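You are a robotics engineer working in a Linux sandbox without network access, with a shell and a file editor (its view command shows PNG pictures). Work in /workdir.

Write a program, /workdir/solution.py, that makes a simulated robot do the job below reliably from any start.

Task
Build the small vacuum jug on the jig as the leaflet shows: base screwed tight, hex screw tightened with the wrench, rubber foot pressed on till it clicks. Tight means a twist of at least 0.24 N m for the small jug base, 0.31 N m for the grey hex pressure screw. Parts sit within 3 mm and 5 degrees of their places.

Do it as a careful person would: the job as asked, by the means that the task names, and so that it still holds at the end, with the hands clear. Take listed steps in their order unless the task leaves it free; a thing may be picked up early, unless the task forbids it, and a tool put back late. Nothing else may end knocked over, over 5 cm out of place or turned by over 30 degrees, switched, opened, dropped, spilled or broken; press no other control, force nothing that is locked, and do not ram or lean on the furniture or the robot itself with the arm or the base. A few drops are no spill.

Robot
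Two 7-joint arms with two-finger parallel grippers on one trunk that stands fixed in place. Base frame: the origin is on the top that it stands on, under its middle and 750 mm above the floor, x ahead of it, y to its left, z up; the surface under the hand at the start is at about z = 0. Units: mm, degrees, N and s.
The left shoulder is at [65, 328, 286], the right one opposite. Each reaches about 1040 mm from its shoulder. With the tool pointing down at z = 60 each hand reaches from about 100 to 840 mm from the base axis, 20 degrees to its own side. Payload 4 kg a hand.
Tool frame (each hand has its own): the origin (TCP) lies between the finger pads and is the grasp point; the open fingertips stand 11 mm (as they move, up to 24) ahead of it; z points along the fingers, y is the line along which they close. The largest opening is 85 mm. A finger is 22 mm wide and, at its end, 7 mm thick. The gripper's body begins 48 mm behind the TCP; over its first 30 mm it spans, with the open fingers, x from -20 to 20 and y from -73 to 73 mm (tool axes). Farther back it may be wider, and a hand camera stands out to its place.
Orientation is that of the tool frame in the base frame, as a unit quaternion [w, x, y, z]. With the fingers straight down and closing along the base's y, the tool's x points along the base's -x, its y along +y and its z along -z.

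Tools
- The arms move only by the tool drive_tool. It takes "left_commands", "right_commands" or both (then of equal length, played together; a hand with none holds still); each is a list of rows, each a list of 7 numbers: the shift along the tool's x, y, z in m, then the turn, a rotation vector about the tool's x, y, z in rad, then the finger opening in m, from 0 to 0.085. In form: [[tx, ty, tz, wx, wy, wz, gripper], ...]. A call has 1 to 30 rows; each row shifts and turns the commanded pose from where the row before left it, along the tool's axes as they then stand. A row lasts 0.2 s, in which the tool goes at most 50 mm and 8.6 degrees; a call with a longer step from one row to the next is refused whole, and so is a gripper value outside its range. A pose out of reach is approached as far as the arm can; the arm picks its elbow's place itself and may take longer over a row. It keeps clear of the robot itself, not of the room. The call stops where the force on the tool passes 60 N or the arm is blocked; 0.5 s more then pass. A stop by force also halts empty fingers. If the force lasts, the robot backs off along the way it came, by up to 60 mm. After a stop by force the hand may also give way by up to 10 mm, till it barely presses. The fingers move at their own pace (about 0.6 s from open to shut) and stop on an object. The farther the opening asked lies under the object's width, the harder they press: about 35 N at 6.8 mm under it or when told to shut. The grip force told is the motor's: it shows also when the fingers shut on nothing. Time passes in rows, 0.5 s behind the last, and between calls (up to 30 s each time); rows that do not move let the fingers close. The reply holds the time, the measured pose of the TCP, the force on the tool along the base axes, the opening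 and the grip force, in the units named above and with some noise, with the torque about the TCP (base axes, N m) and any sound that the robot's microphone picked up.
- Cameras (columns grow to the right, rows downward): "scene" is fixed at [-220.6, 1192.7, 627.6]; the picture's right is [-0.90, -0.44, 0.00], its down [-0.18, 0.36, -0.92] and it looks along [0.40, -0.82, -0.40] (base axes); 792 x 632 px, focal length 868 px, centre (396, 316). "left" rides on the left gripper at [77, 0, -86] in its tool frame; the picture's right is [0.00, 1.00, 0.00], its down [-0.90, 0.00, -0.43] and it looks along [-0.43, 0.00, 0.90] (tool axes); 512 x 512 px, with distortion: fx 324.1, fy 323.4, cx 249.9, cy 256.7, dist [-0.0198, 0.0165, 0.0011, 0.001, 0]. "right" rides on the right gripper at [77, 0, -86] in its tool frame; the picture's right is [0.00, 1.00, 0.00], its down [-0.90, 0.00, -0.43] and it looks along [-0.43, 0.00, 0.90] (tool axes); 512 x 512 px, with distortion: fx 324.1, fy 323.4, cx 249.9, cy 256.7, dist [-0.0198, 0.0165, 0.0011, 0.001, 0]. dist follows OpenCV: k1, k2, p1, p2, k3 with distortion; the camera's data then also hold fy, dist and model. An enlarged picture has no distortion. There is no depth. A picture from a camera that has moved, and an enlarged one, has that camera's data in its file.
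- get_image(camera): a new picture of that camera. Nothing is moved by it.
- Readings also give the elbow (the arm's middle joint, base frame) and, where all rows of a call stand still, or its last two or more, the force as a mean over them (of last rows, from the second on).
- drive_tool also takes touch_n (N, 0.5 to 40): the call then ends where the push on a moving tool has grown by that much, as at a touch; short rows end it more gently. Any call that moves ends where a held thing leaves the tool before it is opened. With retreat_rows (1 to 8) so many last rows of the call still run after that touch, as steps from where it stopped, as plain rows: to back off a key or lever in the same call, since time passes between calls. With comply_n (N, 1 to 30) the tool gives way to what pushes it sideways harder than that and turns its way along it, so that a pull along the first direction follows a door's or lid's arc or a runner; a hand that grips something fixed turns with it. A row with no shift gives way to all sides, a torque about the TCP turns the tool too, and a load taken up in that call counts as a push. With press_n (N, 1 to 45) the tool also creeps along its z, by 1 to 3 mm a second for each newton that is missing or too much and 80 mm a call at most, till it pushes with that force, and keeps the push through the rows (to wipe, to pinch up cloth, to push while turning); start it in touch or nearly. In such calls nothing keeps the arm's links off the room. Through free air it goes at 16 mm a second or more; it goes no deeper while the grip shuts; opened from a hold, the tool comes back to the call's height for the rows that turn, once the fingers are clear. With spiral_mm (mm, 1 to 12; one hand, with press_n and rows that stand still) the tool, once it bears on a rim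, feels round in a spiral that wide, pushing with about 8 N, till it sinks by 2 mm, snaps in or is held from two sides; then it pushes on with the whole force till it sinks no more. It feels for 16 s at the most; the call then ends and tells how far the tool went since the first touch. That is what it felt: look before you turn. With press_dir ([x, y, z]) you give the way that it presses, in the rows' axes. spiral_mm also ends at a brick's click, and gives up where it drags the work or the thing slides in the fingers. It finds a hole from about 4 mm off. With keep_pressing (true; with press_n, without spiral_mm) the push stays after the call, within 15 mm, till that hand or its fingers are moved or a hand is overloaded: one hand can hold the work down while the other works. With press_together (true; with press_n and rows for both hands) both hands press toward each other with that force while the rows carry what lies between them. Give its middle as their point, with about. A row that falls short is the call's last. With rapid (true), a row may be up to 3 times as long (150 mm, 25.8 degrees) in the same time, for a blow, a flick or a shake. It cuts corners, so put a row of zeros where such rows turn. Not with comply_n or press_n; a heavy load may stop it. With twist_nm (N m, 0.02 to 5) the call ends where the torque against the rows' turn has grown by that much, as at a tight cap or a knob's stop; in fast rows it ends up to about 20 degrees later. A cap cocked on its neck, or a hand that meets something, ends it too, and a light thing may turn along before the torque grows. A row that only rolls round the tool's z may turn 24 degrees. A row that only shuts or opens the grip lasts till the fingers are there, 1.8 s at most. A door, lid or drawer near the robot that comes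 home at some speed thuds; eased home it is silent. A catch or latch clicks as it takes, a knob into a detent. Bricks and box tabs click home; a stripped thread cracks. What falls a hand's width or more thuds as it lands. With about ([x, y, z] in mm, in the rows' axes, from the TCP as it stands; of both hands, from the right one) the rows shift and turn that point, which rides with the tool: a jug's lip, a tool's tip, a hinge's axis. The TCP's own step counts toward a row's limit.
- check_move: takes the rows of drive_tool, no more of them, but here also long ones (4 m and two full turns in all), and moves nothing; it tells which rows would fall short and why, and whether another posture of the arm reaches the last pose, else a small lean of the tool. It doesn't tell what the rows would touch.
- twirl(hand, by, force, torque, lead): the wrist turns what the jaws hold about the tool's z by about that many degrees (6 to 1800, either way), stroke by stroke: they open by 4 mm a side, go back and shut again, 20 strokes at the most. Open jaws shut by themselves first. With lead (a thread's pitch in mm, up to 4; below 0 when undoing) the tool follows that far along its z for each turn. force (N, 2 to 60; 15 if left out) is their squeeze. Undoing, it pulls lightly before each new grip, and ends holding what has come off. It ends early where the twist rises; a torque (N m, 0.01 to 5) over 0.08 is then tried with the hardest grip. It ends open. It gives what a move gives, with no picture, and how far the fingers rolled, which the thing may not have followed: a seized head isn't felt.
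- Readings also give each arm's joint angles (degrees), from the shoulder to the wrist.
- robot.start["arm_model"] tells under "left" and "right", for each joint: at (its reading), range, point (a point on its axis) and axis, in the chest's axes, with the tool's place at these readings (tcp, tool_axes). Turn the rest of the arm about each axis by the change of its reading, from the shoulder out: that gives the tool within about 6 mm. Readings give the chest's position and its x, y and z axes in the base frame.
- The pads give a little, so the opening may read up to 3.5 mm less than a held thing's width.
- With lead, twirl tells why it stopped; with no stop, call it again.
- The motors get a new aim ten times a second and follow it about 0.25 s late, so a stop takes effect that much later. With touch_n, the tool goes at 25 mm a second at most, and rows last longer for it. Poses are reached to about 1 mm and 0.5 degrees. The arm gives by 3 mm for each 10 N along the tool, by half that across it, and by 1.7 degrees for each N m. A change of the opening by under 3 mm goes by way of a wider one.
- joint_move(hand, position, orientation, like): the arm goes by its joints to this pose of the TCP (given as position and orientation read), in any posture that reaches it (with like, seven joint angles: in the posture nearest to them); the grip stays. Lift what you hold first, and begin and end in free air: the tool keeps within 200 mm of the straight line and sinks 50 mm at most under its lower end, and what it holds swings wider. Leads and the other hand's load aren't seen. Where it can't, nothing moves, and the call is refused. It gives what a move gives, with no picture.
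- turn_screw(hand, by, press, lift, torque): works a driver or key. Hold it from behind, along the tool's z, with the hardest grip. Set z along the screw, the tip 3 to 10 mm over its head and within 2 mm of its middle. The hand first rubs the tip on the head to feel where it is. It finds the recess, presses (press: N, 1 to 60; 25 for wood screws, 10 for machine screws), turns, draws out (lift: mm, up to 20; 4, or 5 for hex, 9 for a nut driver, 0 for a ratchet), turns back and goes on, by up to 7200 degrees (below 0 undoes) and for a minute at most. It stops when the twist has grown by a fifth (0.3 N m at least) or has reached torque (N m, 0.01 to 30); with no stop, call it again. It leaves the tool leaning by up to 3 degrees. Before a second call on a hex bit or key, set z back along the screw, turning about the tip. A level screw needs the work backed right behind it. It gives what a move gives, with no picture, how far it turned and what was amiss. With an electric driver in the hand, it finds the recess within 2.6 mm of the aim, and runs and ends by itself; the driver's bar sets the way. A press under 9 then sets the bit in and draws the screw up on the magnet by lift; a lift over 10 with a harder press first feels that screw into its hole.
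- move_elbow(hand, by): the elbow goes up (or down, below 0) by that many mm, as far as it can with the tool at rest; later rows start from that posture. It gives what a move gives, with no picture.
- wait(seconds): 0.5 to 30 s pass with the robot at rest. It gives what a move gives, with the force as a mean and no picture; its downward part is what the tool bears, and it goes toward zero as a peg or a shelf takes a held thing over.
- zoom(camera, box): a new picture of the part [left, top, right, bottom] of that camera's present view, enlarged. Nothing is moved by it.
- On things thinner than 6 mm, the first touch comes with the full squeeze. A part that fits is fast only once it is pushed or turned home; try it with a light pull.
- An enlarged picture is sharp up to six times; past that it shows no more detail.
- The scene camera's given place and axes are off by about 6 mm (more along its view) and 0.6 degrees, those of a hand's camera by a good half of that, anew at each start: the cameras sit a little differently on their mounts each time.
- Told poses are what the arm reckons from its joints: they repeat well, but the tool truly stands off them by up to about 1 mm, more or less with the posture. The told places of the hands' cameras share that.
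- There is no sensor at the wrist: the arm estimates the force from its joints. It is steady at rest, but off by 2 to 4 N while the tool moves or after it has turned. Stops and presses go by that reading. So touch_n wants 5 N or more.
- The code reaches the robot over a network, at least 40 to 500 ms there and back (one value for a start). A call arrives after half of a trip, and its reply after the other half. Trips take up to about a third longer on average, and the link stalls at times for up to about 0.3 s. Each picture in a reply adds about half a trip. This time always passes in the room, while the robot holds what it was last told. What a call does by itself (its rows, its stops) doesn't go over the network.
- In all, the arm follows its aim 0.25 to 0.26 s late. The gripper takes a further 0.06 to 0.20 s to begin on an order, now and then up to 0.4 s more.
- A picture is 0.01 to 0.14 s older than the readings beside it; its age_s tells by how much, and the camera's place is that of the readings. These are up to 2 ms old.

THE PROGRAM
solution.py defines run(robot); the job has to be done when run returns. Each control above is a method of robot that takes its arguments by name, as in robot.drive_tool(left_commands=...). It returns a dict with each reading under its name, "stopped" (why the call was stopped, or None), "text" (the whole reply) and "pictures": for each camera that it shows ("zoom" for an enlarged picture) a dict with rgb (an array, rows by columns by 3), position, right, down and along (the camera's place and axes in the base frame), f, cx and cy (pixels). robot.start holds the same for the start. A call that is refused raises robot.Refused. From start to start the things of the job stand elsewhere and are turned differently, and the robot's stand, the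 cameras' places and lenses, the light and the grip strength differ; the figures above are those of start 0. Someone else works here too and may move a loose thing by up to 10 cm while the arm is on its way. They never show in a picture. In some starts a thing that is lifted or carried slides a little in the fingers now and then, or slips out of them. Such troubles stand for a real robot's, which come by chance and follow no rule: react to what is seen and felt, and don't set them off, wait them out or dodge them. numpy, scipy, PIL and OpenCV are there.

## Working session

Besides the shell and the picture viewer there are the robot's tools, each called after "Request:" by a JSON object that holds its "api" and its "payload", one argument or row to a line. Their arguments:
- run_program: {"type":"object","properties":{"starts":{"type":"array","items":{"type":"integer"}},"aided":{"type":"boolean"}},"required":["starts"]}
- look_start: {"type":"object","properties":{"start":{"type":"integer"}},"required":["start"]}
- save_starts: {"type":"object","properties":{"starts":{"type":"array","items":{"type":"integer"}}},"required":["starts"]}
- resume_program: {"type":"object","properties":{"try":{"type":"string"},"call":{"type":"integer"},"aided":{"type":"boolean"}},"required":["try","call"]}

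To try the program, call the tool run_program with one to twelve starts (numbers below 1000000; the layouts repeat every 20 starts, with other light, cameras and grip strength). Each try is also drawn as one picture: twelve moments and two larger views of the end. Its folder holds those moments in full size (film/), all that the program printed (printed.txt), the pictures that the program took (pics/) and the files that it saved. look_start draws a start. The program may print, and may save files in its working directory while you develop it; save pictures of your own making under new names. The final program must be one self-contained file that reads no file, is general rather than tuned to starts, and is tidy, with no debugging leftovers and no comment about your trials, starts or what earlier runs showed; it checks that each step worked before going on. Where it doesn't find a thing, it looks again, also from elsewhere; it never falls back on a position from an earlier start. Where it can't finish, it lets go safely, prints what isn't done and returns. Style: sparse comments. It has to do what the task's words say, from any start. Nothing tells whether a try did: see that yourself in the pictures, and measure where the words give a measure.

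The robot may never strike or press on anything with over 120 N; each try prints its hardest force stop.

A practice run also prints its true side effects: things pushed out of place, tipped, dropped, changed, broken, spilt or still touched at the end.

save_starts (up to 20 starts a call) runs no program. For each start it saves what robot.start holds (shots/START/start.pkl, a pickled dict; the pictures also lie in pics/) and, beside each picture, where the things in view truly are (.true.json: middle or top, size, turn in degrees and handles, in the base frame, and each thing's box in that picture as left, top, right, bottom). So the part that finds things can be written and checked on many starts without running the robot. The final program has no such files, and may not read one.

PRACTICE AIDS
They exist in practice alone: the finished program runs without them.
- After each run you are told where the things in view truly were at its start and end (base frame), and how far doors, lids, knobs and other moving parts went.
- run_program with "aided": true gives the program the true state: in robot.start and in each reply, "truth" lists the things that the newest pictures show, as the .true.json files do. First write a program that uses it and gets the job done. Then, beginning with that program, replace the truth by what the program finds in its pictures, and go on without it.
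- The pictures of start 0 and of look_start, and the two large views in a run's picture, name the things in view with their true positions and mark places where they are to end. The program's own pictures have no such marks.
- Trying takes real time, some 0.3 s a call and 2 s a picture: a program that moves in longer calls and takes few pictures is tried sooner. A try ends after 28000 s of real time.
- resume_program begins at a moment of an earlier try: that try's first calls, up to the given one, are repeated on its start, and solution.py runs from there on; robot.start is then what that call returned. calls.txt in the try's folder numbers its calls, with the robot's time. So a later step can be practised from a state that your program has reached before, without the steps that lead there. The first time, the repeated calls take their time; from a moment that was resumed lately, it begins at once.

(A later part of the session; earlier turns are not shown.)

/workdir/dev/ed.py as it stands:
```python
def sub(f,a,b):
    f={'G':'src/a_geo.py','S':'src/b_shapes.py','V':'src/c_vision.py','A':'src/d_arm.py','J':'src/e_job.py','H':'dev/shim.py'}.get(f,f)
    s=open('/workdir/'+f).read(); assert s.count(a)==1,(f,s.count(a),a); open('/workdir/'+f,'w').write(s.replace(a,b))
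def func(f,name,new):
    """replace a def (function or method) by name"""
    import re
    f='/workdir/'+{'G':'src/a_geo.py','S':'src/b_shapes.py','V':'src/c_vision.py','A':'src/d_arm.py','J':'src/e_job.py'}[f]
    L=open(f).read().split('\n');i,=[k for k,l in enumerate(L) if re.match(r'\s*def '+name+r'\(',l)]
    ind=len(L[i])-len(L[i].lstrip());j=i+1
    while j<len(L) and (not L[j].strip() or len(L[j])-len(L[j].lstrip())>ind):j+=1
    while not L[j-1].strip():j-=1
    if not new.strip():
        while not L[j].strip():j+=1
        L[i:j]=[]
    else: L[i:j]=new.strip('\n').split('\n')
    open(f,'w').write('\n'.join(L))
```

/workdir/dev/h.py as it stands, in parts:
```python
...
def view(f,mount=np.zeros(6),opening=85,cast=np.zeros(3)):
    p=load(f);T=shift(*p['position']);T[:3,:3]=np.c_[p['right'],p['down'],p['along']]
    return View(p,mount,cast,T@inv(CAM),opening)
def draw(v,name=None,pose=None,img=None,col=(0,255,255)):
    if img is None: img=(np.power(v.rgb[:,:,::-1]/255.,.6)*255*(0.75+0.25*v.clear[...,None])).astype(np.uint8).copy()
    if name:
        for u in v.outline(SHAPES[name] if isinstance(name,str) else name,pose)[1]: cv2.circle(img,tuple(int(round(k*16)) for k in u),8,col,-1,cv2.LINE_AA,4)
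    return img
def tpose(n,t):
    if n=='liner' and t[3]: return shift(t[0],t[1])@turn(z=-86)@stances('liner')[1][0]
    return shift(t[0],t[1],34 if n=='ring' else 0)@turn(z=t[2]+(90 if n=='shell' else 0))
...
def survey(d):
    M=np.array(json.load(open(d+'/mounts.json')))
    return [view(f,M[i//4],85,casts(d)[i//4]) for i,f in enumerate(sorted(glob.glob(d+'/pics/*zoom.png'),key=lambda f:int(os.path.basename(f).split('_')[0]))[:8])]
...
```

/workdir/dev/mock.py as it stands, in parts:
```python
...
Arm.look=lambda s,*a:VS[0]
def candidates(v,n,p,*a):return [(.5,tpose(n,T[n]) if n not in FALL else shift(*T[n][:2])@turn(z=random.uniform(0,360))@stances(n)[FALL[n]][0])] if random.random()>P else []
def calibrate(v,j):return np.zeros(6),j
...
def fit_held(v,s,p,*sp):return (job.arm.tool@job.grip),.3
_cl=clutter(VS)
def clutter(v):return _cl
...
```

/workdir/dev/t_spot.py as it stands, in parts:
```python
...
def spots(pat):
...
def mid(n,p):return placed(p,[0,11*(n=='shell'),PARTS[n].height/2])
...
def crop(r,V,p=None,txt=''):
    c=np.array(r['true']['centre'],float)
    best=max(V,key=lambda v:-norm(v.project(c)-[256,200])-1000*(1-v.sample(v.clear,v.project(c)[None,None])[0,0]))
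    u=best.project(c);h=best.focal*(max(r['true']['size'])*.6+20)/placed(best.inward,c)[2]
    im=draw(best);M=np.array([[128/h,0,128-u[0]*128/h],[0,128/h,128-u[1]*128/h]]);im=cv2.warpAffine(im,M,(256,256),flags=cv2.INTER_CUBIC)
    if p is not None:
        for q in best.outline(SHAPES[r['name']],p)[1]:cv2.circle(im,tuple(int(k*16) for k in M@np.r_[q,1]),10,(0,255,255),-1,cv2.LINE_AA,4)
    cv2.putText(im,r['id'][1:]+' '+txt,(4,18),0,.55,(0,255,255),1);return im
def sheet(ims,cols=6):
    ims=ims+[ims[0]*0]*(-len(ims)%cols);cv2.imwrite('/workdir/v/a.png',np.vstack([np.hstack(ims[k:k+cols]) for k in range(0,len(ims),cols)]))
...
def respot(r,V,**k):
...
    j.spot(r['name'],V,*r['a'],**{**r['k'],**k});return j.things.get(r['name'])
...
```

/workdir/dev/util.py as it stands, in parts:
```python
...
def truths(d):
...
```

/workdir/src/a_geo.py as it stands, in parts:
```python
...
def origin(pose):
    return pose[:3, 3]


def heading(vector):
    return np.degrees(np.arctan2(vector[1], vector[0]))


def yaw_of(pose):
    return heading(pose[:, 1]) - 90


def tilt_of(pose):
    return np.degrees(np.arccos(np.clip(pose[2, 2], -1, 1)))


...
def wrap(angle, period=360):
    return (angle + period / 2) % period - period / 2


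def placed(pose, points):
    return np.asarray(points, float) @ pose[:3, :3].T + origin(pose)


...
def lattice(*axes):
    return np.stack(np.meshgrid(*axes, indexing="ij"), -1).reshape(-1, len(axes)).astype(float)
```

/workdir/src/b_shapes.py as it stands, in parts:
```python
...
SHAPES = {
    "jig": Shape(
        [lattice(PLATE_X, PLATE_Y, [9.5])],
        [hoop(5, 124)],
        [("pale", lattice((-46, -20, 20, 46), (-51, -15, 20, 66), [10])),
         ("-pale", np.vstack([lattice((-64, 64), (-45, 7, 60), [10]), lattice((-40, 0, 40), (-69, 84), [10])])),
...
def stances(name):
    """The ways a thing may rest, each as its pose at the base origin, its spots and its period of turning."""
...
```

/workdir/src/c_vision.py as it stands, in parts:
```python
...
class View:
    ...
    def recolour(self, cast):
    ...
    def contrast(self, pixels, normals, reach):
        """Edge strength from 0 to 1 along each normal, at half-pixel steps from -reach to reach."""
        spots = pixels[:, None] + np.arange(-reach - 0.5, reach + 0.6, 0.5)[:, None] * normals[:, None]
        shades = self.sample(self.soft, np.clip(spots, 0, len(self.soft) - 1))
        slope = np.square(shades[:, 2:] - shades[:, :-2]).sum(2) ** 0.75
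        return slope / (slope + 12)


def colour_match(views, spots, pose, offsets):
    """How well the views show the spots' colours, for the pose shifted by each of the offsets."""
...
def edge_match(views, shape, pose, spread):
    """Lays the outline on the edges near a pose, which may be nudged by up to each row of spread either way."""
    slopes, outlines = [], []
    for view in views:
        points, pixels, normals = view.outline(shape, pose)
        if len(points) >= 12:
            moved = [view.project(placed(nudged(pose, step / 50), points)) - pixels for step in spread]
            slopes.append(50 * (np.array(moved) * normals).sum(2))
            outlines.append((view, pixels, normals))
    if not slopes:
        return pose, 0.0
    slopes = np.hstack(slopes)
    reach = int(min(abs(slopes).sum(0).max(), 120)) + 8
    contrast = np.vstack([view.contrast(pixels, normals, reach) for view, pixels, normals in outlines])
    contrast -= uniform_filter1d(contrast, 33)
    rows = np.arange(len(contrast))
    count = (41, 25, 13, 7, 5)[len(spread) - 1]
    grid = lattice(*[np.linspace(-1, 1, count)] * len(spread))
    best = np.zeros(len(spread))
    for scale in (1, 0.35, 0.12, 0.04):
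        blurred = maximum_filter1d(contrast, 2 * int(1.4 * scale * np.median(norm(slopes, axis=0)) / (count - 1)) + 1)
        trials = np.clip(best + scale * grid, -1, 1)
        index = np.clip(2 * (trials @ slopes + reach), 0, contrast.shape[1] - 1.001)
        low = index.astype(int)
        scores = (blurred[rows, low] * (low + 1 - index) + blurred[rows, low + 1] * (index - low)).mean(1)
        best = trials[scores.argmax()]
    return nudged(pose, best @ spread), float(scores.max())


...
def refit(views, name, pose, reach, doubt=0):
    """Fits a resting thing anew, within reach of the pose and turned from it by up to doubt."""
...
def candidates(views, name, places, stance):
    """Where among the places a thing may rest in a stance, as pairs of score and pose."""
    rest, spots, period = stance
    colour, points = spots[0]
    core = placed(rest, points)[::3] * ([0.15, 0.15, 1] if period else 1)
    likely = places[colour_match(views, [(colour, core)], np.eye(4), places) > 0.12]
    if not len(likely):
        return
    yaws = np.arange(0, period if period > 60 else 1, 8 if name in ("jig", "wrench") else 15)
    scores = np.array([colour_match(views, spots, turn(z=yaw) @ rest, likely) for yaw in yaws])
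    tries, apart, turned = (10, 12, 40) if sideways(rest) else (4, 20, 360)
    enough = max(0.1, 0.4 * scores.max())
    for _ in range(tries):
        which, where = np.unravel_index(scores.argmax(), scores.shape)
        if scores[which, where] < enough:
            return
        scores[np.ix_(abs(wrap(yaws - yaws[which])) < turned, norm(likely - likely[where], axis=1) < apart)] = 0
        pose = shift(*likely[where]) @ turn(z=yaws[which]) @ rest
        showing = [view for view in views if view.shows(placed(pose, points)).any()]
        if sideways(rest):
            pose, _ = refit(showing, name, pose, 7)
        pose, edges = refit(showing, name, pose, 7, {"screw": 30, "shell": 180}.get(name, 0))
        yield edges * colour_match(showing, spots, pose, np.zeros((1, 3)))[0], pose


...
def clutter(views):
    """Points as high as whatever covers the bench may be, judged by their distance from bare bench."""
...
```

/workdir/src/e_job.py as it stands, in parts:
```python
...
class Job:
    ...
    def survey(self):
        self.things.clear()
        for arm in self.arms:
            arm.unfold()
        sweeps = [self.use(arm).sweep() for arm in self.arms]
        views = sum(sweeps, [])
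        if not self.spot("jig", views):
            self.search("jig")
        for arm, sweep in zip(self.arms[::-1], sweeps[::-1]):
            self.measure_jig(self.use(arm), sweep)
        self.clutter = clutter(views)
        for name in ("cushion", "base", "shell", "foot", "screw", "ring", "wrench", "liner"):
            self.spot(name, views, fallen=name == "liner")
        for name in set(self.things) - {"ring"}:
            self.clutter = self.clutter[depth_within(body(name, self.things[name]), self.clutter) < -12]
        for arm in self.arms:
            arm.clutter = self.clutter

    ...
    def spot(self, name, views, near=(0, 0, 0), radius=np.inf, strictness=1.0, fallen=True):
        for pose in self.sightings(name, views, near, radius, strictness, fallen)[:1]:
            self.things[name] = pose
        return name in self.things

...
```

```bash
cd /workdir && cat dev/t_spot.py dev/t_spot2.py dev/t_det.py dev/t_hand.py dev/t_sight.py dev/e_drop2.py; cat dev/util.py
```

```text
exec(open('/workdir/dev/h.py').read())
def spots(pat):
    out=[]
    for d in sorted(glob.glob(f'/workdir/runs/{pat}/spots.pkl')):
        dd=os.path.dirname(d);fs=sorted(glob.glob(dd+'/pics/*zoom.png'),key=lambda f:int(os.path.basename(f).split('_')[0]))
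        for i,r in enumerate(pickle.load(open(d,'rb'))):
            r['id']=dd.split('/')[-1].replace('_start','/')+f'#{i}';r['dir']=dd
            if max(v['zoom'] for v in r['views'])>=len(fs):continue
            for v in r['views']:v['file']=fs[v['zoom']]
            r['kind']='survey' if not r['a'] else 'close' if r['a'][1]<100 else 'local' if r['a'][1]<1000 else 'global'
            out.append(r)
    return out
def dviews(r):return [View(load(v['file']),v['mount'],casts(r['dir'])[v['side']=='right'],v['tool'],v['opening']) for v in r['views']]
def mid(n,p):return placed(p,[0,11*(n=='shell'),PARTS[n].height/2])
def good(r,p):
    t=r['true'];tl=t['tilt'] if r['name']!='ring' else 0
    return p is not None and abs(tilt_of(p)-tl)<20 and norm(mid(r['name'],p)-t['centre'])<(8 if r['kind']=='close' else 15)
def crop(r,V,p=None,txt=''):
    c=np.array(r['true']['centre'],float)
    best=max(V,key=lambda v:-norm(v.project(c)-[256,200])-1000*(1-v.sample(v.clear,v.project(c)[None,None])[0,0]))
    u=best.project(c);h=best.focal*(max(r['true']['size'])*.6+20)/placed(best.inward,c)[2]
    im=draw(best);M=np.array([[128/h,0,128-u[0]*128/h],[0,128/h,128-u[1]*128/h]]);im=cv2.warpAffine(im,M,(256,256),flags=cv2.INTER_CUBIC)
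    if p is not None:
        for q in best.outline(SHAPES[r['name']],p)[1]:cv2.circle(im,tuple(int(k*16) for k in M@np.r_[q,1]),10,(0,255,255),-1,cv2.LINE_AA,4)
    cv2.putText(im,r['id'][1:]+' '+txt,(4,18),0,.55,(0,255,255),1);return im
def sheet(ims,cols=6):
    ims=ims+[ims[0]*0]*(-len(ims)%cols);cv2.imwrite('/workdir/v/a.png',np.vstack([np.hstack(ims[k:k+cols]) for k in range(0,len(ims),cols)]))
_cd=candidates;CAND=[]
def candidates(*a):
    c=list(_cd(*a));CAND.extend(c);CAND.sort(key=lambda p:-p[0]);return c
def respot(r,V,**k):
    CAND.clear();j=Job.__new__(Job);j.things=dict(r['things']);j.clutter=r['clutter'];j.doubts=defaultdict(list)
    j.spot(r['name'],V,*r['a'],**{**r['k'],**k});return j.things.get(r['name'])
def uniq(S):
    seen=set()
    for r in S:
        if not r['true'] or r['name']=='jig':continue
        key=(r['dir'],r['name'],r['kind'],*np.round(np.array(r['true']['centre'])/15))
        if key not in seen and r['true']['centre'][2]>0:seen.add(key);yield r
exec(open('/workdir/dev/t_spot.py').read())
S=spots(sys.argv[1]);ims=[];st=defaultdict(list)
S=[r for r in S if r['kind'] in sys.argv[2] and r['true'] and (len(sys.argv)<4 or r['name'] in sys.argv[3])]
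for r in S:
    if r['kind']=='local':r['a']=(r['a'][0],340)
    r['in']=not r['a'] or norm((np.array(r['true']['centre'])-r['a'][0])[:2])<r['a'][1]
for r in uniq([r for r in S if r['in']]):
    V=dviews(r);n=r['name'];t0=time.time();p=respot(r,V);c=np.array(r['true']['centre']);tr=[int(100*s) for s,q in CAND if good(r,q)][:1]
    st[n].append(f"{(tr+[0])[0]}/{([int(100*s) for s,q in CAND if not good(r,q)]+[0])[0]}");st['time'].append(f'{time.time()-t0:.0f}')
    if CAND and good(r,CAND[0][1]) and CAND[0][0]>.7*SHAPES[n].least:continue
    print(r['id'],r['kind'],n,'t',r['true']['tilt'],c,'|',*[f"{int(100*s)}:t{tilt_of(q):.0f}d{norm(mid(n,q)-c):.0f}" for s,q in CAND[:4]],'| true',tr,flush=True)
    G=[q for s,q in CAND if norm(mid(n,q)-c)<30];ims.append(crop(r,V,G[0] if G else None,r['kind']))
seen=set()
for r in S:
    key=(r['dir'],r['name'],*np.round(np.array(r['a'][0][:2])/40)) if r['a'] else 0
    if r['kind']=='close' and norm((np.array(r['true']['centre'])-r['a'][0])[:2])>70 and key not in seen:
        seen.add(key);respot(r,dviews(r));st['false '+r['name']].append(str(int(100*CAND[0][0])) if CAND else '0')
for k,v in st.items():print(k,*v)
if ims:sheet(ims)
exec(open('/workdir/dev/h.py').read())
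for d in sorted(glob.glob(sys.argv[1])):
    T=truths(d);V=survey(d);t0=time.time();o=d[14:]+' '
    for n in (sys.argv[2:] or SHAPES):
        C=candidates(V,n,BENCH);tp=tpose(n,T[n]);good=[c for c in C if norm(origin(c[1])-origin(tp))<12];bad=[c for c in C if norm(origin(c[1])-origin(tp))>=12]
        o+=f"|{n[:3]} {good[0][0]*100 if good else 0:2.0f}/{bad[0][0]*100 if bad else 0:2.0f}"
        if bad and bad[0][0]>.035:
            k=min(T,key=lambda k:norm(T[k][:2]-origin(bad[0][1])[:2])-(120 if k=='leaflet' else 0));o+=k[:2]
        if good:
            o+=f" {norm(origin(good[0][1])-origin(tp)):.0f}"
            if SHAPES[n].period:o+=f" {wrap(yaw_of(good[0][1])-yaw_of(tp),SHAPES[n].period):.0f}d"
    print(o,f'{time.time()-t0:.0f}s',flush=True)
exec(open('/workdir/dev/h.py').read())
R=[r for g in sys.argv[1:] for d in sorted(glob.glob(g)) if os.path.exists(d+'/recs.pkl') for r in recs(d) if r['kind']=='hand' and r['true']]
t0=time.time()
for n in PARTS:
    rows=[]
    for r in R:
        if r['name']!=n:continue
        p,s=fit_held(rview(r),n,r['before'],r['tool']);t=r['true'];Q=turn(z=-yaw_of(r['tool']))[:3,:3]
        c=lambda p:Q@(placed(p,[0,11 if n=='shell' else 0,PARTS[n].height/2])-t['centre'])
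        rows.append(np.r_[s,c(r['before'])[[0,2]],c(p)[[0,2]],np.degrees(np.arccos(min(p[2,2],1))),t['tilt'],int(r['dir'].split('start')[1])])
    rows=np.array(rows);print(n,len(rows),'score',rows[:,0].min().round(2),np.median(rows[:,0]).round(2),'rms before',np.sqrt((rows[:,1:3]**2).mean(0)),'after',np.sqrt((rows[:,3:5]**2).mean(0)),'tilt',np.sqrt(((rows[:,5]-rows[:,6])**2).mean()).round(1))
    for w in rows:
        if abs(w[3:5]).max()>1.8 or abs(w[5]-w[6])>1.8 or abs(w[2])>2:print('    ',w)
print(time.time()-t0)
exec(open('/workdir/dev/h.py').read())
R=[r for g in sys.argv[1:] for d in sorted(glob.glob(g)) if os.path.exists(d+'/recs.pkl') for r in recs(d) if r['kind']=='sight' and r['true']]
for n in PARTS:
    out={}
    for r in R:
        if r['name']!=n or n=='ring' and r['before'][2,3]<30:continue
        v=rview(r);p,s=refit([v],n,r['after'][0],3);c=placed(p,[0,11 if n=='shell' else 0,PARTS[n].height/2])
        ok=norm(c-r['true']['centre'])<5 and (n!='wrench' or abs(wrap(yaw_of(p)-r['true']['yaw'],180))<5)
        out.setdefault(('jug' if p[2,3]*p[2,2]>9 and n!='ring' else 'bench') if ok else 'false',[]).append(int(100*s))
        if ok: out.setdefault('off',[]).append(int(100*refit([v],n,shift(*np.random.choice([-12,12],2))@p,6)[1]))
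    print(n,{k:(sorted(v)[:5],int(np.median(v))) if k in('jug','bench') else sorted(v)[-4:] for k,v in out.items()})

def _run(robot):
    job=Job(robot);job.survey();rng=np.random.default_rng(int(job.arms[0].mount[0]*1e6)%9999)
    for n in ('liner','shell','wrench','base','foot','screw','cushion','ring'):
        _G.notes=[];_log('=====',n)
        try:
            seats={a:job.seats(n,a) for a in job.arms} if 'screw' in job.things or n!='wrench' else dict.fromkeys(job.arms,[job.things[n]])
            job.pick(n,seats);home=job.sources[n][0]
            arm=job.arm;arm.rise(arm.tool[2,3]+rng.uniform(50,130))
            arm.drive([arm.tool@turn(y=rng.uniform(-4,4) if n in('liner','shell') else rng.choice([-1,1])*rng.uniform(8,25))])
            arm.load_width=None;arm.jaws=85;arm.rise(arm.tool[2,3]+80);job.free_hand()
            def step():
                job.pick(n,seats);job.arm.rise(230);job.check_grip();job.set_down(job.sources[n][-1]);job.sight(n)
            job.insist(step);t=_G.T[n]
            print(n,'OK' if t['tilt']%180<3 else 'BAD',[x.replace(' '+n,'') for x in _G.notes if not x.startswith(('slide','moved '+n))])
        except (Trouble,robot.Refused) as e:
            print(n,'X',e,_true(n));job.free_hand()
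    _G.notes=[]
import json,pickle,numpy as np,cv2,glob,os
def load(f):
    f=f.replace('.png','');p=json.load(open(f+'.json'))
    p={k:(np.array(v) if isinstance(v,list) else v) for k,v in p.items()};p['rgb']=cv2.imread(f+'.png')[:,:,::-1].copy();return p
def ray(p,u,v): return p['along']+p['right']*(u-p['cx'])/p['f']+p['down']*(v-p['cy'])/p.get('fy',p['f'])
def onz(p,u,v,z): d=ray(p,u,v);return p['position']+d*(z-p['position'][2])/d[2]
def tri(obs):
    A=np.zeros((3,3));b=np.zeros(3)
    for p,u,v in obs:
        d=ray(p,u,v);d/=np.linalg.norm(d);M=np.eye(3)-np.outer(d,d);A+=M;b+=M@p['position']
    return np.linalg.solve(A,b)
SH={'small jug shell':'shell','small seal ring':'ring','small glass liner':'liner','red rubber cushion':'cushion','small jug base':'base','grey hex pressure screw':'screw','grey rubber foot':'foot','bench socket wrench':'wrench','leaflet':'leaflet'}
def true0(s):
    return {SH.get(o['name'],o['name']):o for o in json.load(open(f'/workdir/shots/{s}/pics/000_scene.true.json'))['things']}
def truths(d):
    T={SH.get(k,k):v for k,v in json.load(open(d+'/truth.json')).items()};out={}
    for k,t in T.items():
        c=np.array(t['centre'],float);a=np.radians(t['yaw'])
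        if k=='shell': c[:2]+=11*np.array([np.cos(a),np.sin(a)])
        out[k]=np.array([c[0],c[1],t['yaw'],t['tilt']])
    out['jig']=np.r_[out['ring'][:2]-[60,346],0,0]
    return out
```

```bash
cd /workdir && cat > /tmp/e.py <<'E'
exec(open('/workdir/dev/ed.py').read())
sub('V','''    rows = np.arange(len(contrast))
    count = (41, 25, 13, 7, 5)[len(spread) - 1]
    grid = lattice(*[np.linspace(-1, 1, count)] * len(spread))
''','''    count = (41, 25, 13, 7, 5)[len(spread) - 1]
    grid = lattice(*[np.linspace(-1, 1, count)] * len(spread))
    rows = np.arange(len(contrast), dtype=np.float32)[:, None].repeat(len(grid), 1)
''')
sub('V','''        index = np.clip(2 * (trials @ slopes + reach), 0, contrast.shape[1] - 1.001)
        low = index.astype(int)
        scores = (blurred[rows, low] * (low + 1 - index) + blurred[rows, low + 1] * (index - low)).mean(1)
''','''        columns = np.float32(2 * slopes.T) @ np.float32(trials.T) + 2 * reach
        scores = cv2.remap(blurred, columns, rows, cv2.INTER_LINEAR).mean(0)
''')
E
python3 /tmp/e.py; cat > /tmp/p.py <<'E'
exec(open('/workdir/dev/t_spot.py').read())
import cProfile,pstats
S={r['id']:r for r in spots('025_start7')}
for k in ('025/7#52','025/7#57'):
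    r=S[k];V=dviews(r);n=r['name'];c=np.array(r['true']['centre'])
    pr=cProfile.Profile();pr.enable();p=respot(r,V);pr.disable()
    print(k,r['kind'],r['a'],r['true'],*[f"{int(100*s)}:t{tilt_of(q):.0f}d{norm(mid(n,q)-c):.0f}h{heading(q[:,2]):.0f}" for s,q in CAND[:12]])
pstats.Stats(pr).sort_stats('tottime').print_stats(10)
E
timeout 300 python3 /tmp/p.py | cut -c1-420
```

```text
025/7#52 local (array([335.79, 207.32,   0.  ]), 260) {'name': 'small jug shell', 'centre': [175.0, 229.0, 28.0], 'size': [101.0, 72.0, 106.0], 'yaw': 45.0, 'tilt': 83, 'foot_top_z': [-31.0, 87.0], 'handles': [[155.0, 190.0, 8.0]]} 11:t83d19h137 8:t83d15h132 7:t83d10h154 6:t83d9h120 6:t83d20h-30 6:t83d20h-30 6:t83d32h159 5:t83d7h-39 5:t83d23h137 4:t83d31h-32 4:t83d30h-19 4:t83d27h-30
025/7#57 close (array([ 498.91, -507.85,    0.  ]), 30) {'name': 'small jug shell', 'centre': [507.0, -498.0, 28.0], 'size': [101.0, 72.0, 106.0], 'yaw': -163.0, 'tilt': 83, 'foot_top_z': [-31.0, 87.0], 'handles': [[544.0, -474.0, 8.0]]} 9:t83d21h-70 9:t83d21h-70 8:t83d20h-71 7:t83d8h-68 7:t83d7h-69 5:t83d5h-64 4:t83d8h93 3:t83d10h93 2:t83d25h107 2:t83d9h-84 2:t83d20h122 2:t83d5h98
         722405 function calls in 11.043 seconds

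   Ordered by: internal time
   List reduced from 205 to 10 due to restriction <10>

   ncalls  tottime  percall  cumtime  percall filename:lineno(function)
     4121    6.122    0.001    6.122    0.001 {remap}
      134    1.193    0.009   10.623    0.079 <string>:325(edge_match)
    10024    0.805    0.000    0.805    0.000 {method 'reduce' of 'numpy.ufunc' objects}
      402    0.546    0.001    1.624    0.004 <string>:298(contrast)
      536    0.337    0.001    0.337    0.001 {built-in method scipy.ndimage._nd_image.min_or_max_filter1d}
      402    0.218    0.001    0.950    0.002 <string>:272(outline)
     6234    0.125    0.000    0.272    0.000 <string>:243(project)
      402    0.102    0.000    0.102    0.000 {erode}
```

```bash
cd /workdir && cat > /tmp/p.py <<'E'
exec(open('/workdir/dev/t_spot.py').read())
S={r['id']:r for r in spots('025_start7')};ims=[]
for k in ('025/7#57',):
    r=S[k];V=dviews(r);n=r['name'];c=np.array(r['true']['centre'])
    p=respot(r,V)
    for s,q in [CAND[0],CAND[3]]:
        print(s,edge_match(V,SHAPES[n],q,np.diag([1,1,0,0,0,1.])[[0,1,5]])[1],q[2,:3],placed(q,[0,55,40]),r['true']['handles'])
        for v in V: ims.append(draw(v,n,q))
sheet(ims,3)
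for st in stances('shell'):print(st[0])
E
timeout 300 python3 /tmp/p.py | cut -c1-420
```

```text
0.09943343289855623 0.16949312388896942 [ 0.92 -0.37  0.12] [ 444.82 -506.54    9.91] [[544.0, -474.0, 8.0]]
0.07711817127231235 0.10585347563028336 [-0.92 -0.37  0.12] [ 537.27 -466.05    9.91] [[544.0, -474.0, 8.0]]
[[1. 0. 0. 0.]
 [0. 1. 0. 0.]
 [0. 0. 1. 0.]
 [0. 0. 0. 1.]]
[[  0.11   0.05   0.99 -61.64]
 [ -0.37   0.93   0.     0.  ]
 [ -0.92  -0.37   0.12  25.48]
 [  0.     0.     0.     1.  ]]
[[ -0.11   0.05   0.99 -61.64]
 [ -0.37  -0.93   0.     0.  ]
 [  0.92  -0.37   0.12  25.48]
 [  0.     0.     0.     1.  ]]
```

View /workdir/v/a.png

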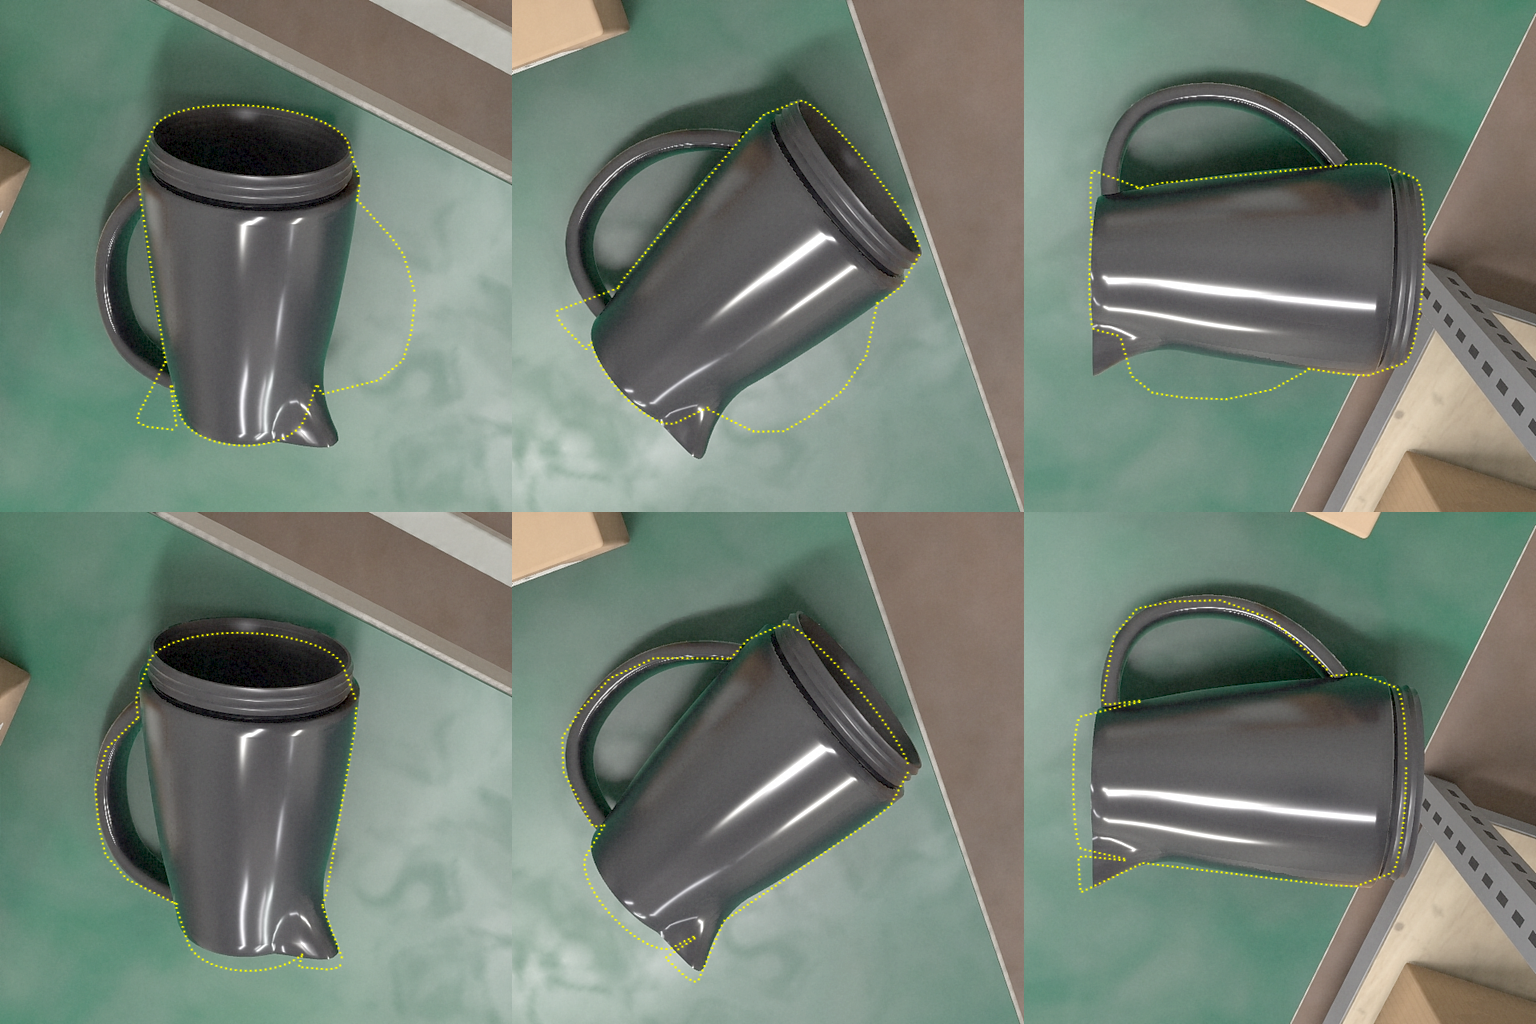

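```bash
cd /workdir && cat > /tmp/e.py <<'E'
exec(open('/workdir/dev/ed.py').read())
sub('V','''            pose, _ = refit(showing, name, pose, 7)
''','''            pose, _ = refit(showing, name, pose, 14)
''')
sub('V','''        if len(points) >= 12:
            moved = [view.project''','''        if len(points) >= 12:
            points, pixels, normals = (rows[::len(points) * len(views) // 500 + 1] for rows in (points, pixels, normals))
            moved = [view.project''')
E
python3 /tmp/e.py; grep -n "500 + 1" -B3 -A5 src/c_vision.py; cat > /tmp/p.py <<'E'
exec(open('/workdir/dev/t_spot.py').read())
S={r['id']:r for r in spots('025_start7')}
for k in ('025/7#52','025/7#57'):
    r=S[k];V=dviews(r);n=r['name'];c=np.array(r['true']['centre']);t0=time.time()
    p=respot(r,V)
    print(k,r['kind'],round(time.time()-t0),*[f"{int(100*s)}:t{tilt_of(q):.0f}d{norm(mid(n,q)-c):.0f}h{heading(q[:,2]):.0f}" for s,q in CAND[:8]])
E
timeout 300 python3 /tmp/p.py | cut -c1-420
```

```text
130-    for view in views:
131-        points, pixels, normals = view.outline(shape, pose)
132-        if len(points) >= 12:
133:            points, pixels, normals = (rows[::len(points) * len(views) // 500 + 1] for rows in (points, pixels, normals))
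134-            moved = [view.project(placed(nudged(pose, step / 50), points)) - pixels for step in spread]
135-            slopes.append(50 * (np.array(moved) * normals).sum(2))
136-            outlines.append((view, pixels, normals))
137-    if not slopes:
138-        return pose, 0.0
025/7#52 local 2 11:t83d20h139 10:t83d20h139 8:t83d15h131 8:t83d15h132 7:t83d10h154 6:t83d20h-30 6:t83d20h-30 6:t83d19h-30
025/7#57 close 6 19:t83d2h-70 19:t83d2h-70 10:t83d21h-70 10:t83d21h-70 9:t83d21h-70 6:t83d5h-63 3:t83d8h92 3:t83d11h91
```

```bash
cd /workdir && ls runs/*/mounts.json | wc -l; ls runs/*/truth.json | tr '\n' ' '; cat > dev/t_det.py <<'E'
exec(open('/workdir/dev/t_spot.py').read())
for d in sorted(d for g in sys.argv[1:] for d in glob.glob('/workdir/runs/'+g)):
    T=truths(d);V=survey(d);t0=time.time();o=d[14:].replace('_start','/')+' '
    j=Job.__new__(Job);j.things={};j.clutter=np.zeros((0,3));j.doubts=defaultdict(list)
    for n in ('jig',"cushion", "base", "shell", "foot", "screw", "ring", "wrench", "liner"):
        if n=='jig':
            for v in V:v.recolour(np.zeros(3))
        if n=='cushion':V=survey(d);j.clutter=clutter(V)
        CAND.clear();j.spot(n,V,fallen=n=='liner');C=CAND
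        tp=tpose(n,T[n]);m=(lambda p:origin(p)) if n!='liner' else (lambda p:mid(n,p))
        tc=m(tp) if n!='liner' else np.r_[T[n][:2],m(tp)[2]]
        gd=[c for c in C if norm(m(c[1])-tc)<12];bad=[c for c in C if norm(m(c[1])-tc)>=12]
        o+=f"|{n[:3]} {gd[0][0]*100 if gd else 0:2.0f}/{bad[0][0]*100 if bad else 0:.0f}"
        if n not in j.things or norm(m(j.things[n])-tc)>4 or SHAPES[n].period and abs(wrap(yaw_of(j.things[n])-yaw_of(tp),SHAPES[n].period))>8:o+=' !!!'
    print(o,f'{time.time()-t0:.0f}s',flush=True)
E
(timeout 500 python3 dev/t_det.py '017*' '016*' > /tmp/o1 2>&1 &  timeout 500 python3 dev/t_det.py '021*' '022*' '019_start2[349]' > /tmp/o2 2>&1; wait); cat /tmp/o1 /tmp/o2
```

```text
45
runs/017_start13/truth.json runs/017_start17/truth.json runs/017_start19/truth.json runs/017_start2/truth.json runs/017_start20/truth.json runs/017_start3/truth.json runs/017_start4/truth.json runs/017_start5/truth.json runs/017_start6/truth.json runs/017_start7/truth.json runs/017_start8/truth.json runs/017_start9/truth.json runs/018_start2/truth.json runs/018_start9/truth.json runs/019_start20/truth.json runs/019_start22/truth.json runs/019_start23/truth.json runs/019_start24/truth.json runs/019_start29/truth.json runs/019_start37/truth.json runs/020_start20/truth.json runs/020_start21/truth.json runs/020_start25/truth.json runs/020_start37/truth.json runs/021_start20/truth.json runs/021_start21/truth.json runs/021_start25/truth.json runs/021_start37/truth.json runs/022_start26/truth.json runs/022_start27/truth.json runs/022_start28/truth.json runs/022_start30/truth.json runs/022_start31/truth.json runs/022_start32/truth.json runs/022_start38/truth.json runs/022_start39/truth.json runs/023_start2/truth.json runs/023_start3/truth.json runs/023_start6/truth.json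 runs/023_start7/truth.json runs/023_start8/truth.json runs/025_start2/truth.json runs/025_start3/truth.json runs/025_start6/truth.json runs/025_start7/truth.json Traceback (most recent call last):
  File "/workdir/dev/t_det.py", line 3, in <module>
    T=truths(d);V=survey(d);t0=time.time();o=d[14:].replace('_start','/')+' '
  File "/workdir/dev/util.py", line 16, in truths
    T={SH.get(k,k):v for k,v in json.load(open(d+'/truth.json')).items()};out={}
                                          ~~~~^^^^^^^^^^^^^^^^^
FileNotFoundError: [Errno 2] No such file or directory: '/workdir/runs/016_start0/truth.json'
019/23 |jig 40/2|cus 35/0|bas 25/2|she 26/1|foo 38/0|scr 43/9|rin 25/7|wre 19/8|lin 19/7 19s
019/24 |jig 40/2|cus 37/0|bas 23/2|she 19/1|foo 39/0|scr 45/10 !!!|rin 22/5|wre 15/8|lin 18/6 21s
019/29 |jig 38/3|cus 36/0|bas 23/2|she 16/0|foo 40/0|scr 47/9|rin 20/6|wre 22/9|lin 21/6 19s
021/20 |jig 32/2|cus 31/0|bas 27/2|she 13/1|foo 44/0|scr 49/10|rin 24/7|wre 20/10|lin 13/6 19s
021/21 |jig 40/2|cus 37/0|bas 28/2|she 21/0|foo 42/0|scr 47/11|rin 24/8|wre 24/9|lin 14/8 19s
021/25 |jig 42/3|cus 40/0|bas 24/2|she 15/2|foo 44/0|scr 43/12|rin 25/7|wre 17/9|lin 15/7 21s
021/37 |jig 42/2|cus 39/0|bas 23/2|she 24/1|foo 38/0|scr 46/9|rin 24/8|wre 19/9|lin 19/6 21s
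022/26 |jig 31/2|cus 36/0|bas 26/2|she 17/0|foo 36/0|scr 46/10|rin 21/7|wre 20/6|lin 16/6 17s
022/27 |jig 34/3|cus 36/0|bas 26/2|she 15/1|foo 42/0|scr 47/11|rin 21/5|wre 22/11|lin 13/9 20s
022/28 |jig 41/1|cus 36/0|bas 25/3|she 25/0|foo 39/0|scr 47/12|rin 21/6|wre 25/8|lin 13/7 17s
022/30 |jig 36/3|cus 35/0|bas 25/2|she 16/0|foo 42/0|scr 44/12|rin 22/6|wre 17/9|lin 14/10 16s
022/31 |jig 39/1|cus 32/0|bas 31/2|she 13/1|foo 33/0|scr 45/11|rin 23/7|wre 26/10|lin 13/9 16s
022/32 |jig 43/1|cus 36/0|bas 29/2|she 18/1|foo 44/0|scr 47/12|rin 22/6|wre 22/9|lin 18/9 17s
022/38 |jig 30/3|cus 38/0|bas 22/2|she 18/1|foo 42/0|scr 41/10|rin 19/6|wre 22/10|lin 17/8 18s
022/39 |jig 38/2|cus 35/0|bas 28/2|she 20/1|foo 36/0|scr 49/10|rin 21/5|wre 20/7|lin 14/6 20s
```

```bash
cd /workdir && sed -i "s|        if n not in j.things or|        if n=='liner' and bad:o+=f' t{tilt_of(bad[0][1]):.0f} d{norm(m(bad[0][1])-tc):.0f}'\n        if n not in j.things or|" dev/t_det.py; (timeout 500 python3 dev/t_det.py '017*'  > /tmp/o1 2>&1 &  timeout 500 python3 dev/t_det.py '023*' '025*' '022_start30' 022_start27 > /tmp/o2 2>&1; wait); cat /tmp/o1 /tmp/o2
```

```text
Traceback (most recent call last):
  File "/workdir/dev/t_det.py", line 3, in <module>
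    T=truths(d);V=survey(d);t0=time.time();o=d[14:].replace('_start','/')+' '
                  ~~~~~~^^^
  File "<string>", line 26, in survey
  File "<string>", line 23, in casts
  File "<string>", line 439, in colour_cast
ValueError: need at least one array to concatenate
022/27 |jig 34/3|cus 36/0|bas 26/2|she 15/1|foo 42/0|scr 47/11|rin 21/5|wre 22/11|lin 13/9 t90 d231 19s
022/30 |jig 36/3|cus 35/0|bas 25/2|she 16/0|foo 42/0|scr 44/12|rin 22/6|wre 17/9|lin 14/10 t90 d535 19s
023/2 |jig 29/2|cus 31/1|bas 23/2|she 14/0|foo 39/0|scr 47/9|rin 19/5|wre 20/6|lin 19/5 t90 d251 25s
023/3 |jig 42/2|cus 37/0|bas 27/2|she 25/0|foo 43/0|scr 44/10|rin 23/7|wre 20/7|lin 20/7 t90 d496 18s
023/6 |jig 38/5|cus 38/0|bas 26/2|she 19/0|foo 36/0|scr 47/12|rin 23/7|wre 22/10|lin 18/7 t90 d443 17s
023/7 |jig 36/2|cus 38/0|bas 30/3|she 17/1|foo 42/0|scr 49/9|rin 22/4|wre 26/14|lin 13/8 t90 d228 19s
023/8 |jig 37/2|cus 38/0|bas 26/3|she 31/2|foo 39/0|scr 47/11|rin 25/8|wre 24/8|lin 16/7 t90 d577 17s
025/2 |jig 29/1|cus 31/1|bas 23/2|she 14/1|foo 39/0|scr 46/10|rin 20/6|wre 20/6|lin 19/5 t90 d249 20s
025/3 |jig 42/2|cus 37/0|bas 26/2|she 26/1|foo 41/0|scr 45/9|rin 23/8|wre 20/8|lin 20/7 t90 d496 18s
025/6 |jig 38/5|cus 37/0|bas 26/2|she 18/1|foo 36/0|scr 46/11|rin 22/7|wre 23/8|lin 18/7 t90 d443 21s
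025/7 |jig 36/2|cus 37/0|bas 29/3|she 17/1|foo 42/0|scr 48/11|rin 22/4|wre 26/9|lin 15/8 t90 d228 19s
```

```bash
cd /workdir && cat > /tmp/p.py <<'E'
exec(open('/workdir/dev/t_spot.py').read())
ims=[]
for d in ('022_start27','022_start30','023_start7','022_start31','022_start32','021_start20'):
    d='/workdir/runs/'+d;T=truths(d);V=survey(d)
    j=Job.__new__(Job);j.things={n:tpose(n,T[n]) for n in SHAPES if n!='liner'};j.clutter=clutter(V);j.doubts=defaultdict(list)
    CAND.clear();j.spot('liner',V)
    far=[c for c in CAND if norm(mid('liner',c[1])[:2]-T['liner'][:2])>12]
    for s,p in (CAND[0],far[0]):
        r=dict(id=' '+d[-2:],name='liner',true=dict(centre=mid('liner',p),size=[150]));ims.append(crop(r,V,p,f'{s:.2f}'))
        st=[q for q in stances('liner') if abs(tilt_of(q[0])-tilt_of(p))<5][0]
        print(d[-2:],origin(p),[round(float(colour_match(V,[sp],p,np.zeros((1,3)))[0]),2) for sp in st[1]],round(s/colour_match(V,st[1],p,np.zeros((1,3)))[0],2))
sheet(ims)
E
timeout 300 python3 /tmp/p.py | cut -c1-420
```

```text
27 [442.78  70.51   0.  ] [0.86, 0.72, 0.82] 0.19
27 [ 539.98 -201.73   28.5 ] [0.73, 0.62] 0.17
30 [497.18 289.81   0.  ] [0.88, 0.67, 0.88] 0.21
30 [ 548.43 -308.03   28.5 ] [0.78, 0.67] 0.17
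t7 [441.26  71.66   0.  ] [0.88, 0.69, 0.78] 0.22
t7 [ 539.99 -198.84   28.5 ] [0.72, 0.62] 0.16
31 [454.27 402.98   0.  ] [0.83, 0.6, 0.85] 0.21
31 [ 541.09 -294.36   28.5 ] [0.79, 0.67] 0.15
32 [258.12 385.63   0.  ] [0.83, 0.79, 0.83] 0.23
32 [ 519.62 -278.56   28.5 ] [0.76, 0.67] 0.15
20 [369.79 338.68  28.5 ] [0.79, 0.74] 0.19
20 [378.12 523.33  28.5 ] [0.7, 0.53] 0.14
```

View /workdir/v/a.png

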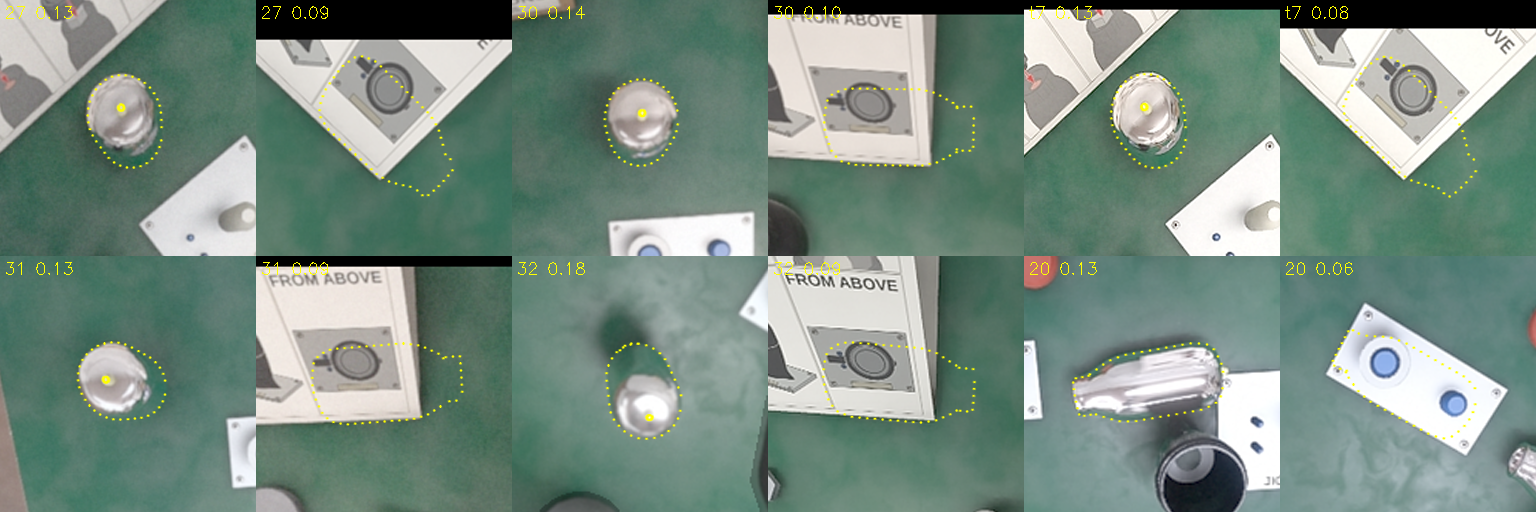

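```bash
cd /workdir && cat > /tmp/e.py <<'E'
exec(open('/workdir/dev/ed.py').read())
sub('J','''            self.spot(name, views, fallen=name == "liner")
''','''            if not self.spot(name, views, fallen=False):
                self.spot(name, views)
''')
sub('dev/t_det.py',"j.spot(n,V,fallen=n=='liner')","j.spot(n,V,fallen=False) or j.spot(n,V)")
E
python3 /tmp/e.py;(timeout 500 python3 dev/t_det.py '0[12][019]_start20' 019_start22 021_start2[15] 021_start37 > /tmp/o1 2>&1 &  timeout 500 python3 dev/t_det.py  '022*' > /tmp/o2 2>&1; wait); cat /tmp/o1 /tmp/o2 | sed 's/|jig.*|wre/|wre/'
```

```text
Traceback (most recent call last):
  File "/workdir/dev/t_det.py", line 3, in <module>
    T=truths(d);V=survey(d);t0=time.time();o=d[14:].replace('_start','/')+' '
                  ~~~~~~^^^
  File "<string>", line 26, in survey
  File "<string>", line 23, in casts
  File "<string>", line 439, in colour_cast
ValueError: need at least one array to concatenate
022/26 |wre 20/6|lin 16/3 t0 d19 17s
022/27 |wre 22/11|lin 13/1 t0 d18 13s
022/28 |wre 25/8|lin 13/4 t0 d12 13s
022/30 |wre 17/9|lin 14/2 t0 d16 15s
022/31 |wre 26/10|lin 13/2 t0 d18 14s
022/32 |wre 22/9|lin 18/2 t0 d19 12s
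022/38 |wre 22/10|lin 17/3 t0 d182 15s
022/39 |wre 20/7|lin 14/3 t0 d20 19s
```

```bash
cd /workdir && sed -i "s/r\['before'\],r\['tool'\])/r['before'],r['tool'],SLIDES)/" dev/t_hand.py; (timeout 550 python3 dev/t_hand.py 'runs/021*' 'runs/022*' > /tmp/o1 2>&1 & timeout 550 python3 dev/t_sight.py 'runs/021*' 'runs/022*' > /tmp/o2 2>&1; wait); cat /tmp/o1 /tmp/o2
```

```text
shell 12 score 0.24 0.36 rms before [1.18 0.6 ] after [1.56 0.63] tilt 0.6
     [ 0.37 -0.55  0.59 -2.54  0.57  0.16  0.   20.  ]
     [ 0.24 -1.66 -1.82  2.34 -1.71  0.48  2.   26.  ]
     [ 0.34 -0.72 -0.09 -2.03 -0.13  0.2   0.   28.  ]
     [ 0.32 -1.44 -0.04 -1.98 -0.19  0.76  0.   31.  ]
ring 12 score 0.24 0.42 rms before [0.74 1.34] after [0.68 1.34] tilt 2.9
     [ 0.31 -0.84 -1.5   1.03 -1.5   0.55  5.   21.  ]
     [ 0.31 -1.49 -1.3   0.17 -1.3   0.48  4.   25.  ]
     [ 0.35 -0.64 -1.5   0.6  -1.5   0.35  4.   27.  ]
     [ 0.36  0.89 -1.29  0.47 -1.3   0.4   3.   30.  ]
     [ 0.33  1.07 -2.9   1.47 -2.9   0.16  4.   38.  ]
     [ 0.24  0.57 -1.9   0.6  -1.9   0.91  6.   39.  ]
liner 12 score 0.24 0.28 rms before [0.63 1.11] after [0.92 0.87] tilt 0.6
     [ 0.31 -1.13 -0.69 -1.95  0.34  0.25  0.   26.  ]
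     [ 0.27  0.23  0.4  -1.9   1.16  0.76  0.   28.  ]
     [ 0.27  0.84  3.41 -0.19 -0.86  0.35  0.   31.  ]
     [ 0.28  0.34 -0.39 -0.39 -2.12  0.51  0.   39.  ]
cushion 12 score 0.35 0.44 rms before [0.77 0.26] after [0.88 0.4 ] tilt 0.2
     [ 0.47 -1.07  0.1  -1.98  0.1   0.17  0.   26.  ]
base 12 score 0.33 0.37 rms before [1.02 0.32] after [1.82 0.57] tilt 0.2
     [ 0.39 -1.05 -0.3  -2.26 -0.3   0.18  0.   20.  ]
     [ 0.42 -0.97  0.1  -2.48  0.08  1.6   2.   25.  ]
     [ 0.41 -2.52 -0.1  -3.53 -0.1   0.16  0.   26.  ]
     [ 0.38 -1.1   0.   -2.38  0.    0.22  0.   28.  ]
     [ 0.35 -0.75  0.   -2.27  0.    0.24  0.   30.  ]
screw 11 score 0.3 0.39 rms before [1.2 1. ] after [1.8  0.45] tilt 1.4
     [ 0.41 -1.75 -0.4  -1.91 -0.4   0.23  0.   20.  ]
     [ 0.43 -1.81 -0.1  -1.28 -0.11  2.83  1.   21.  ]
     [ 0.3  -1.04  3.22  0.15 -0.97  1.83  3.   25.  ]
     [ 0.36  0.73 -0.1  -1.17 -0.12  2.68  0.   37.  ]
     [ 0.41 -2.13 -0.3  -2.53 -0.3   0.83  1.   26.  ]
     [ 0.45 -0.59  0.51 -2.67  0.5   1.73  1.   28.  ]
     [ 0.31 -0.66  0.11 -3.54  0.11  0.15  0.   31.  ]
     [ 0.35  0.37  0.2  -0.81  0.86  3.3   1.   32.  ]
wrench 10 score 0.31 0.39 rms before [1.21 0.43] after [0.88 1.17] tilt 1.3
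     [ 0.31 -0.3   0.7   0.19 -3.51  3.35  0.   39.  ]
foot 10 score 0.36 0.45 rms before [0.88 0.61] after [1.55 0.51] tilt 0.3
     [ 0.49 -1.01 -0.1  -3.26 -0.1   0.26  0.   21.  ]
     [ 0.52 -1.5   0.8  -3.01  0.8   0.58  0.   26.  ]
33.86784648895264
shell {'bench': ([30, 31, 32, 33, 33], 33), 'off': [6, 6, 6, 8], 'jug': ([26, 28, 29, 30, 30], 32), 'false': [2]}
ring {'bench': ([39, 40, 40, 43, 43], 44), 'off': [3, 4, 4, 5]}
liner {'bench': ([22, 27, 30, 30, 30], 35), 'off': [7, 9, 11, 12], 'jug': ([18, 18, 20, 20, 21], 21)}
cushion {'bench': ([38, 40, 42, 43, 44], 45), 'off': [5, 5, 6, 7], 'jug': ([31, 36, 41, 44, 44], 46)}
base {'bench': ([33, 35, 36, 38, 39], 39), 'off': [5, 6, 6, 7], 'jug': ([28, 29, 29, 31, 32], 38)}
screw {'bench': ([40, 43, 46, 46, 47], 49), 'off': [9, 9, 10, 11], 'jug': ([33, 33, 34, 34, 35], 41), 'false': [0]}
wrench {'bench': ([20, 23, 24, 24, 25], 28), 'off': [23, 24, 25, 25], 'jug': ([24, 24, 25, 26, 27], 32)}
foot {'bench': ([23, 27, 30, 31, 35], 35), 'off': [2, 2, 3, 4], 'jug': ([29, 31, 36, 37, 37], 37)}
```

```bash
cd /workdir && (timeout 500 python3 dev/t_det.py '019_start20' '02[01]_start20'  021_start2[15] 021_start37 2>&1 | sed 's/|jig.*|wre/|wre/' > /tmp/o1 & 
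sed -i 's/^def candidates(v,n,p,\*a):return \[/def candidates(v,n,p,st):return [] if st is not stances(n)[0] else [/; s/^_cl=clutter(VS)/def colour_cast(v,j):return np.zeros(3)\n_cl=clutter(VS)/' dev/mock.py; timeout 500 python3 dev/mock.py runs/021_start20 > /tmp/o2 2>&1;  timeout 300 python3 dev/mock.py runs/021_start37 >> /tmp/o2 2>&1; wait); cat /tmp/o1 /tmp/o2
```

```text
Traceback (most recent call last):
  File "/workdir/dev/t_det.py", line 3, in <module>
    T=truths(d);V=survey(d);t0=time.time();o=d[14:].replace('_start','/')+' '
                  ~~~~~~^^^
  File "<string>", line 26, in survey
  File "<string>", line 23, in casts
  File "<string>", line 439, in colour_cast
ValueError: need at least one array to concatenate
cal [ 1.62  3.53 -4.31 -0.02 -0.05 -0.08]
  route liner 90> 0 21 right [ 52. 538.  38.  42. -30.] [-25. 352. 105. -35.  60.] 34s
The jug is built.
276 calls 39 s
cal [ 1.11  0.82 -2.18  0.19  0.43 -0.03]
The jug is built.
279 calls 7 s
```

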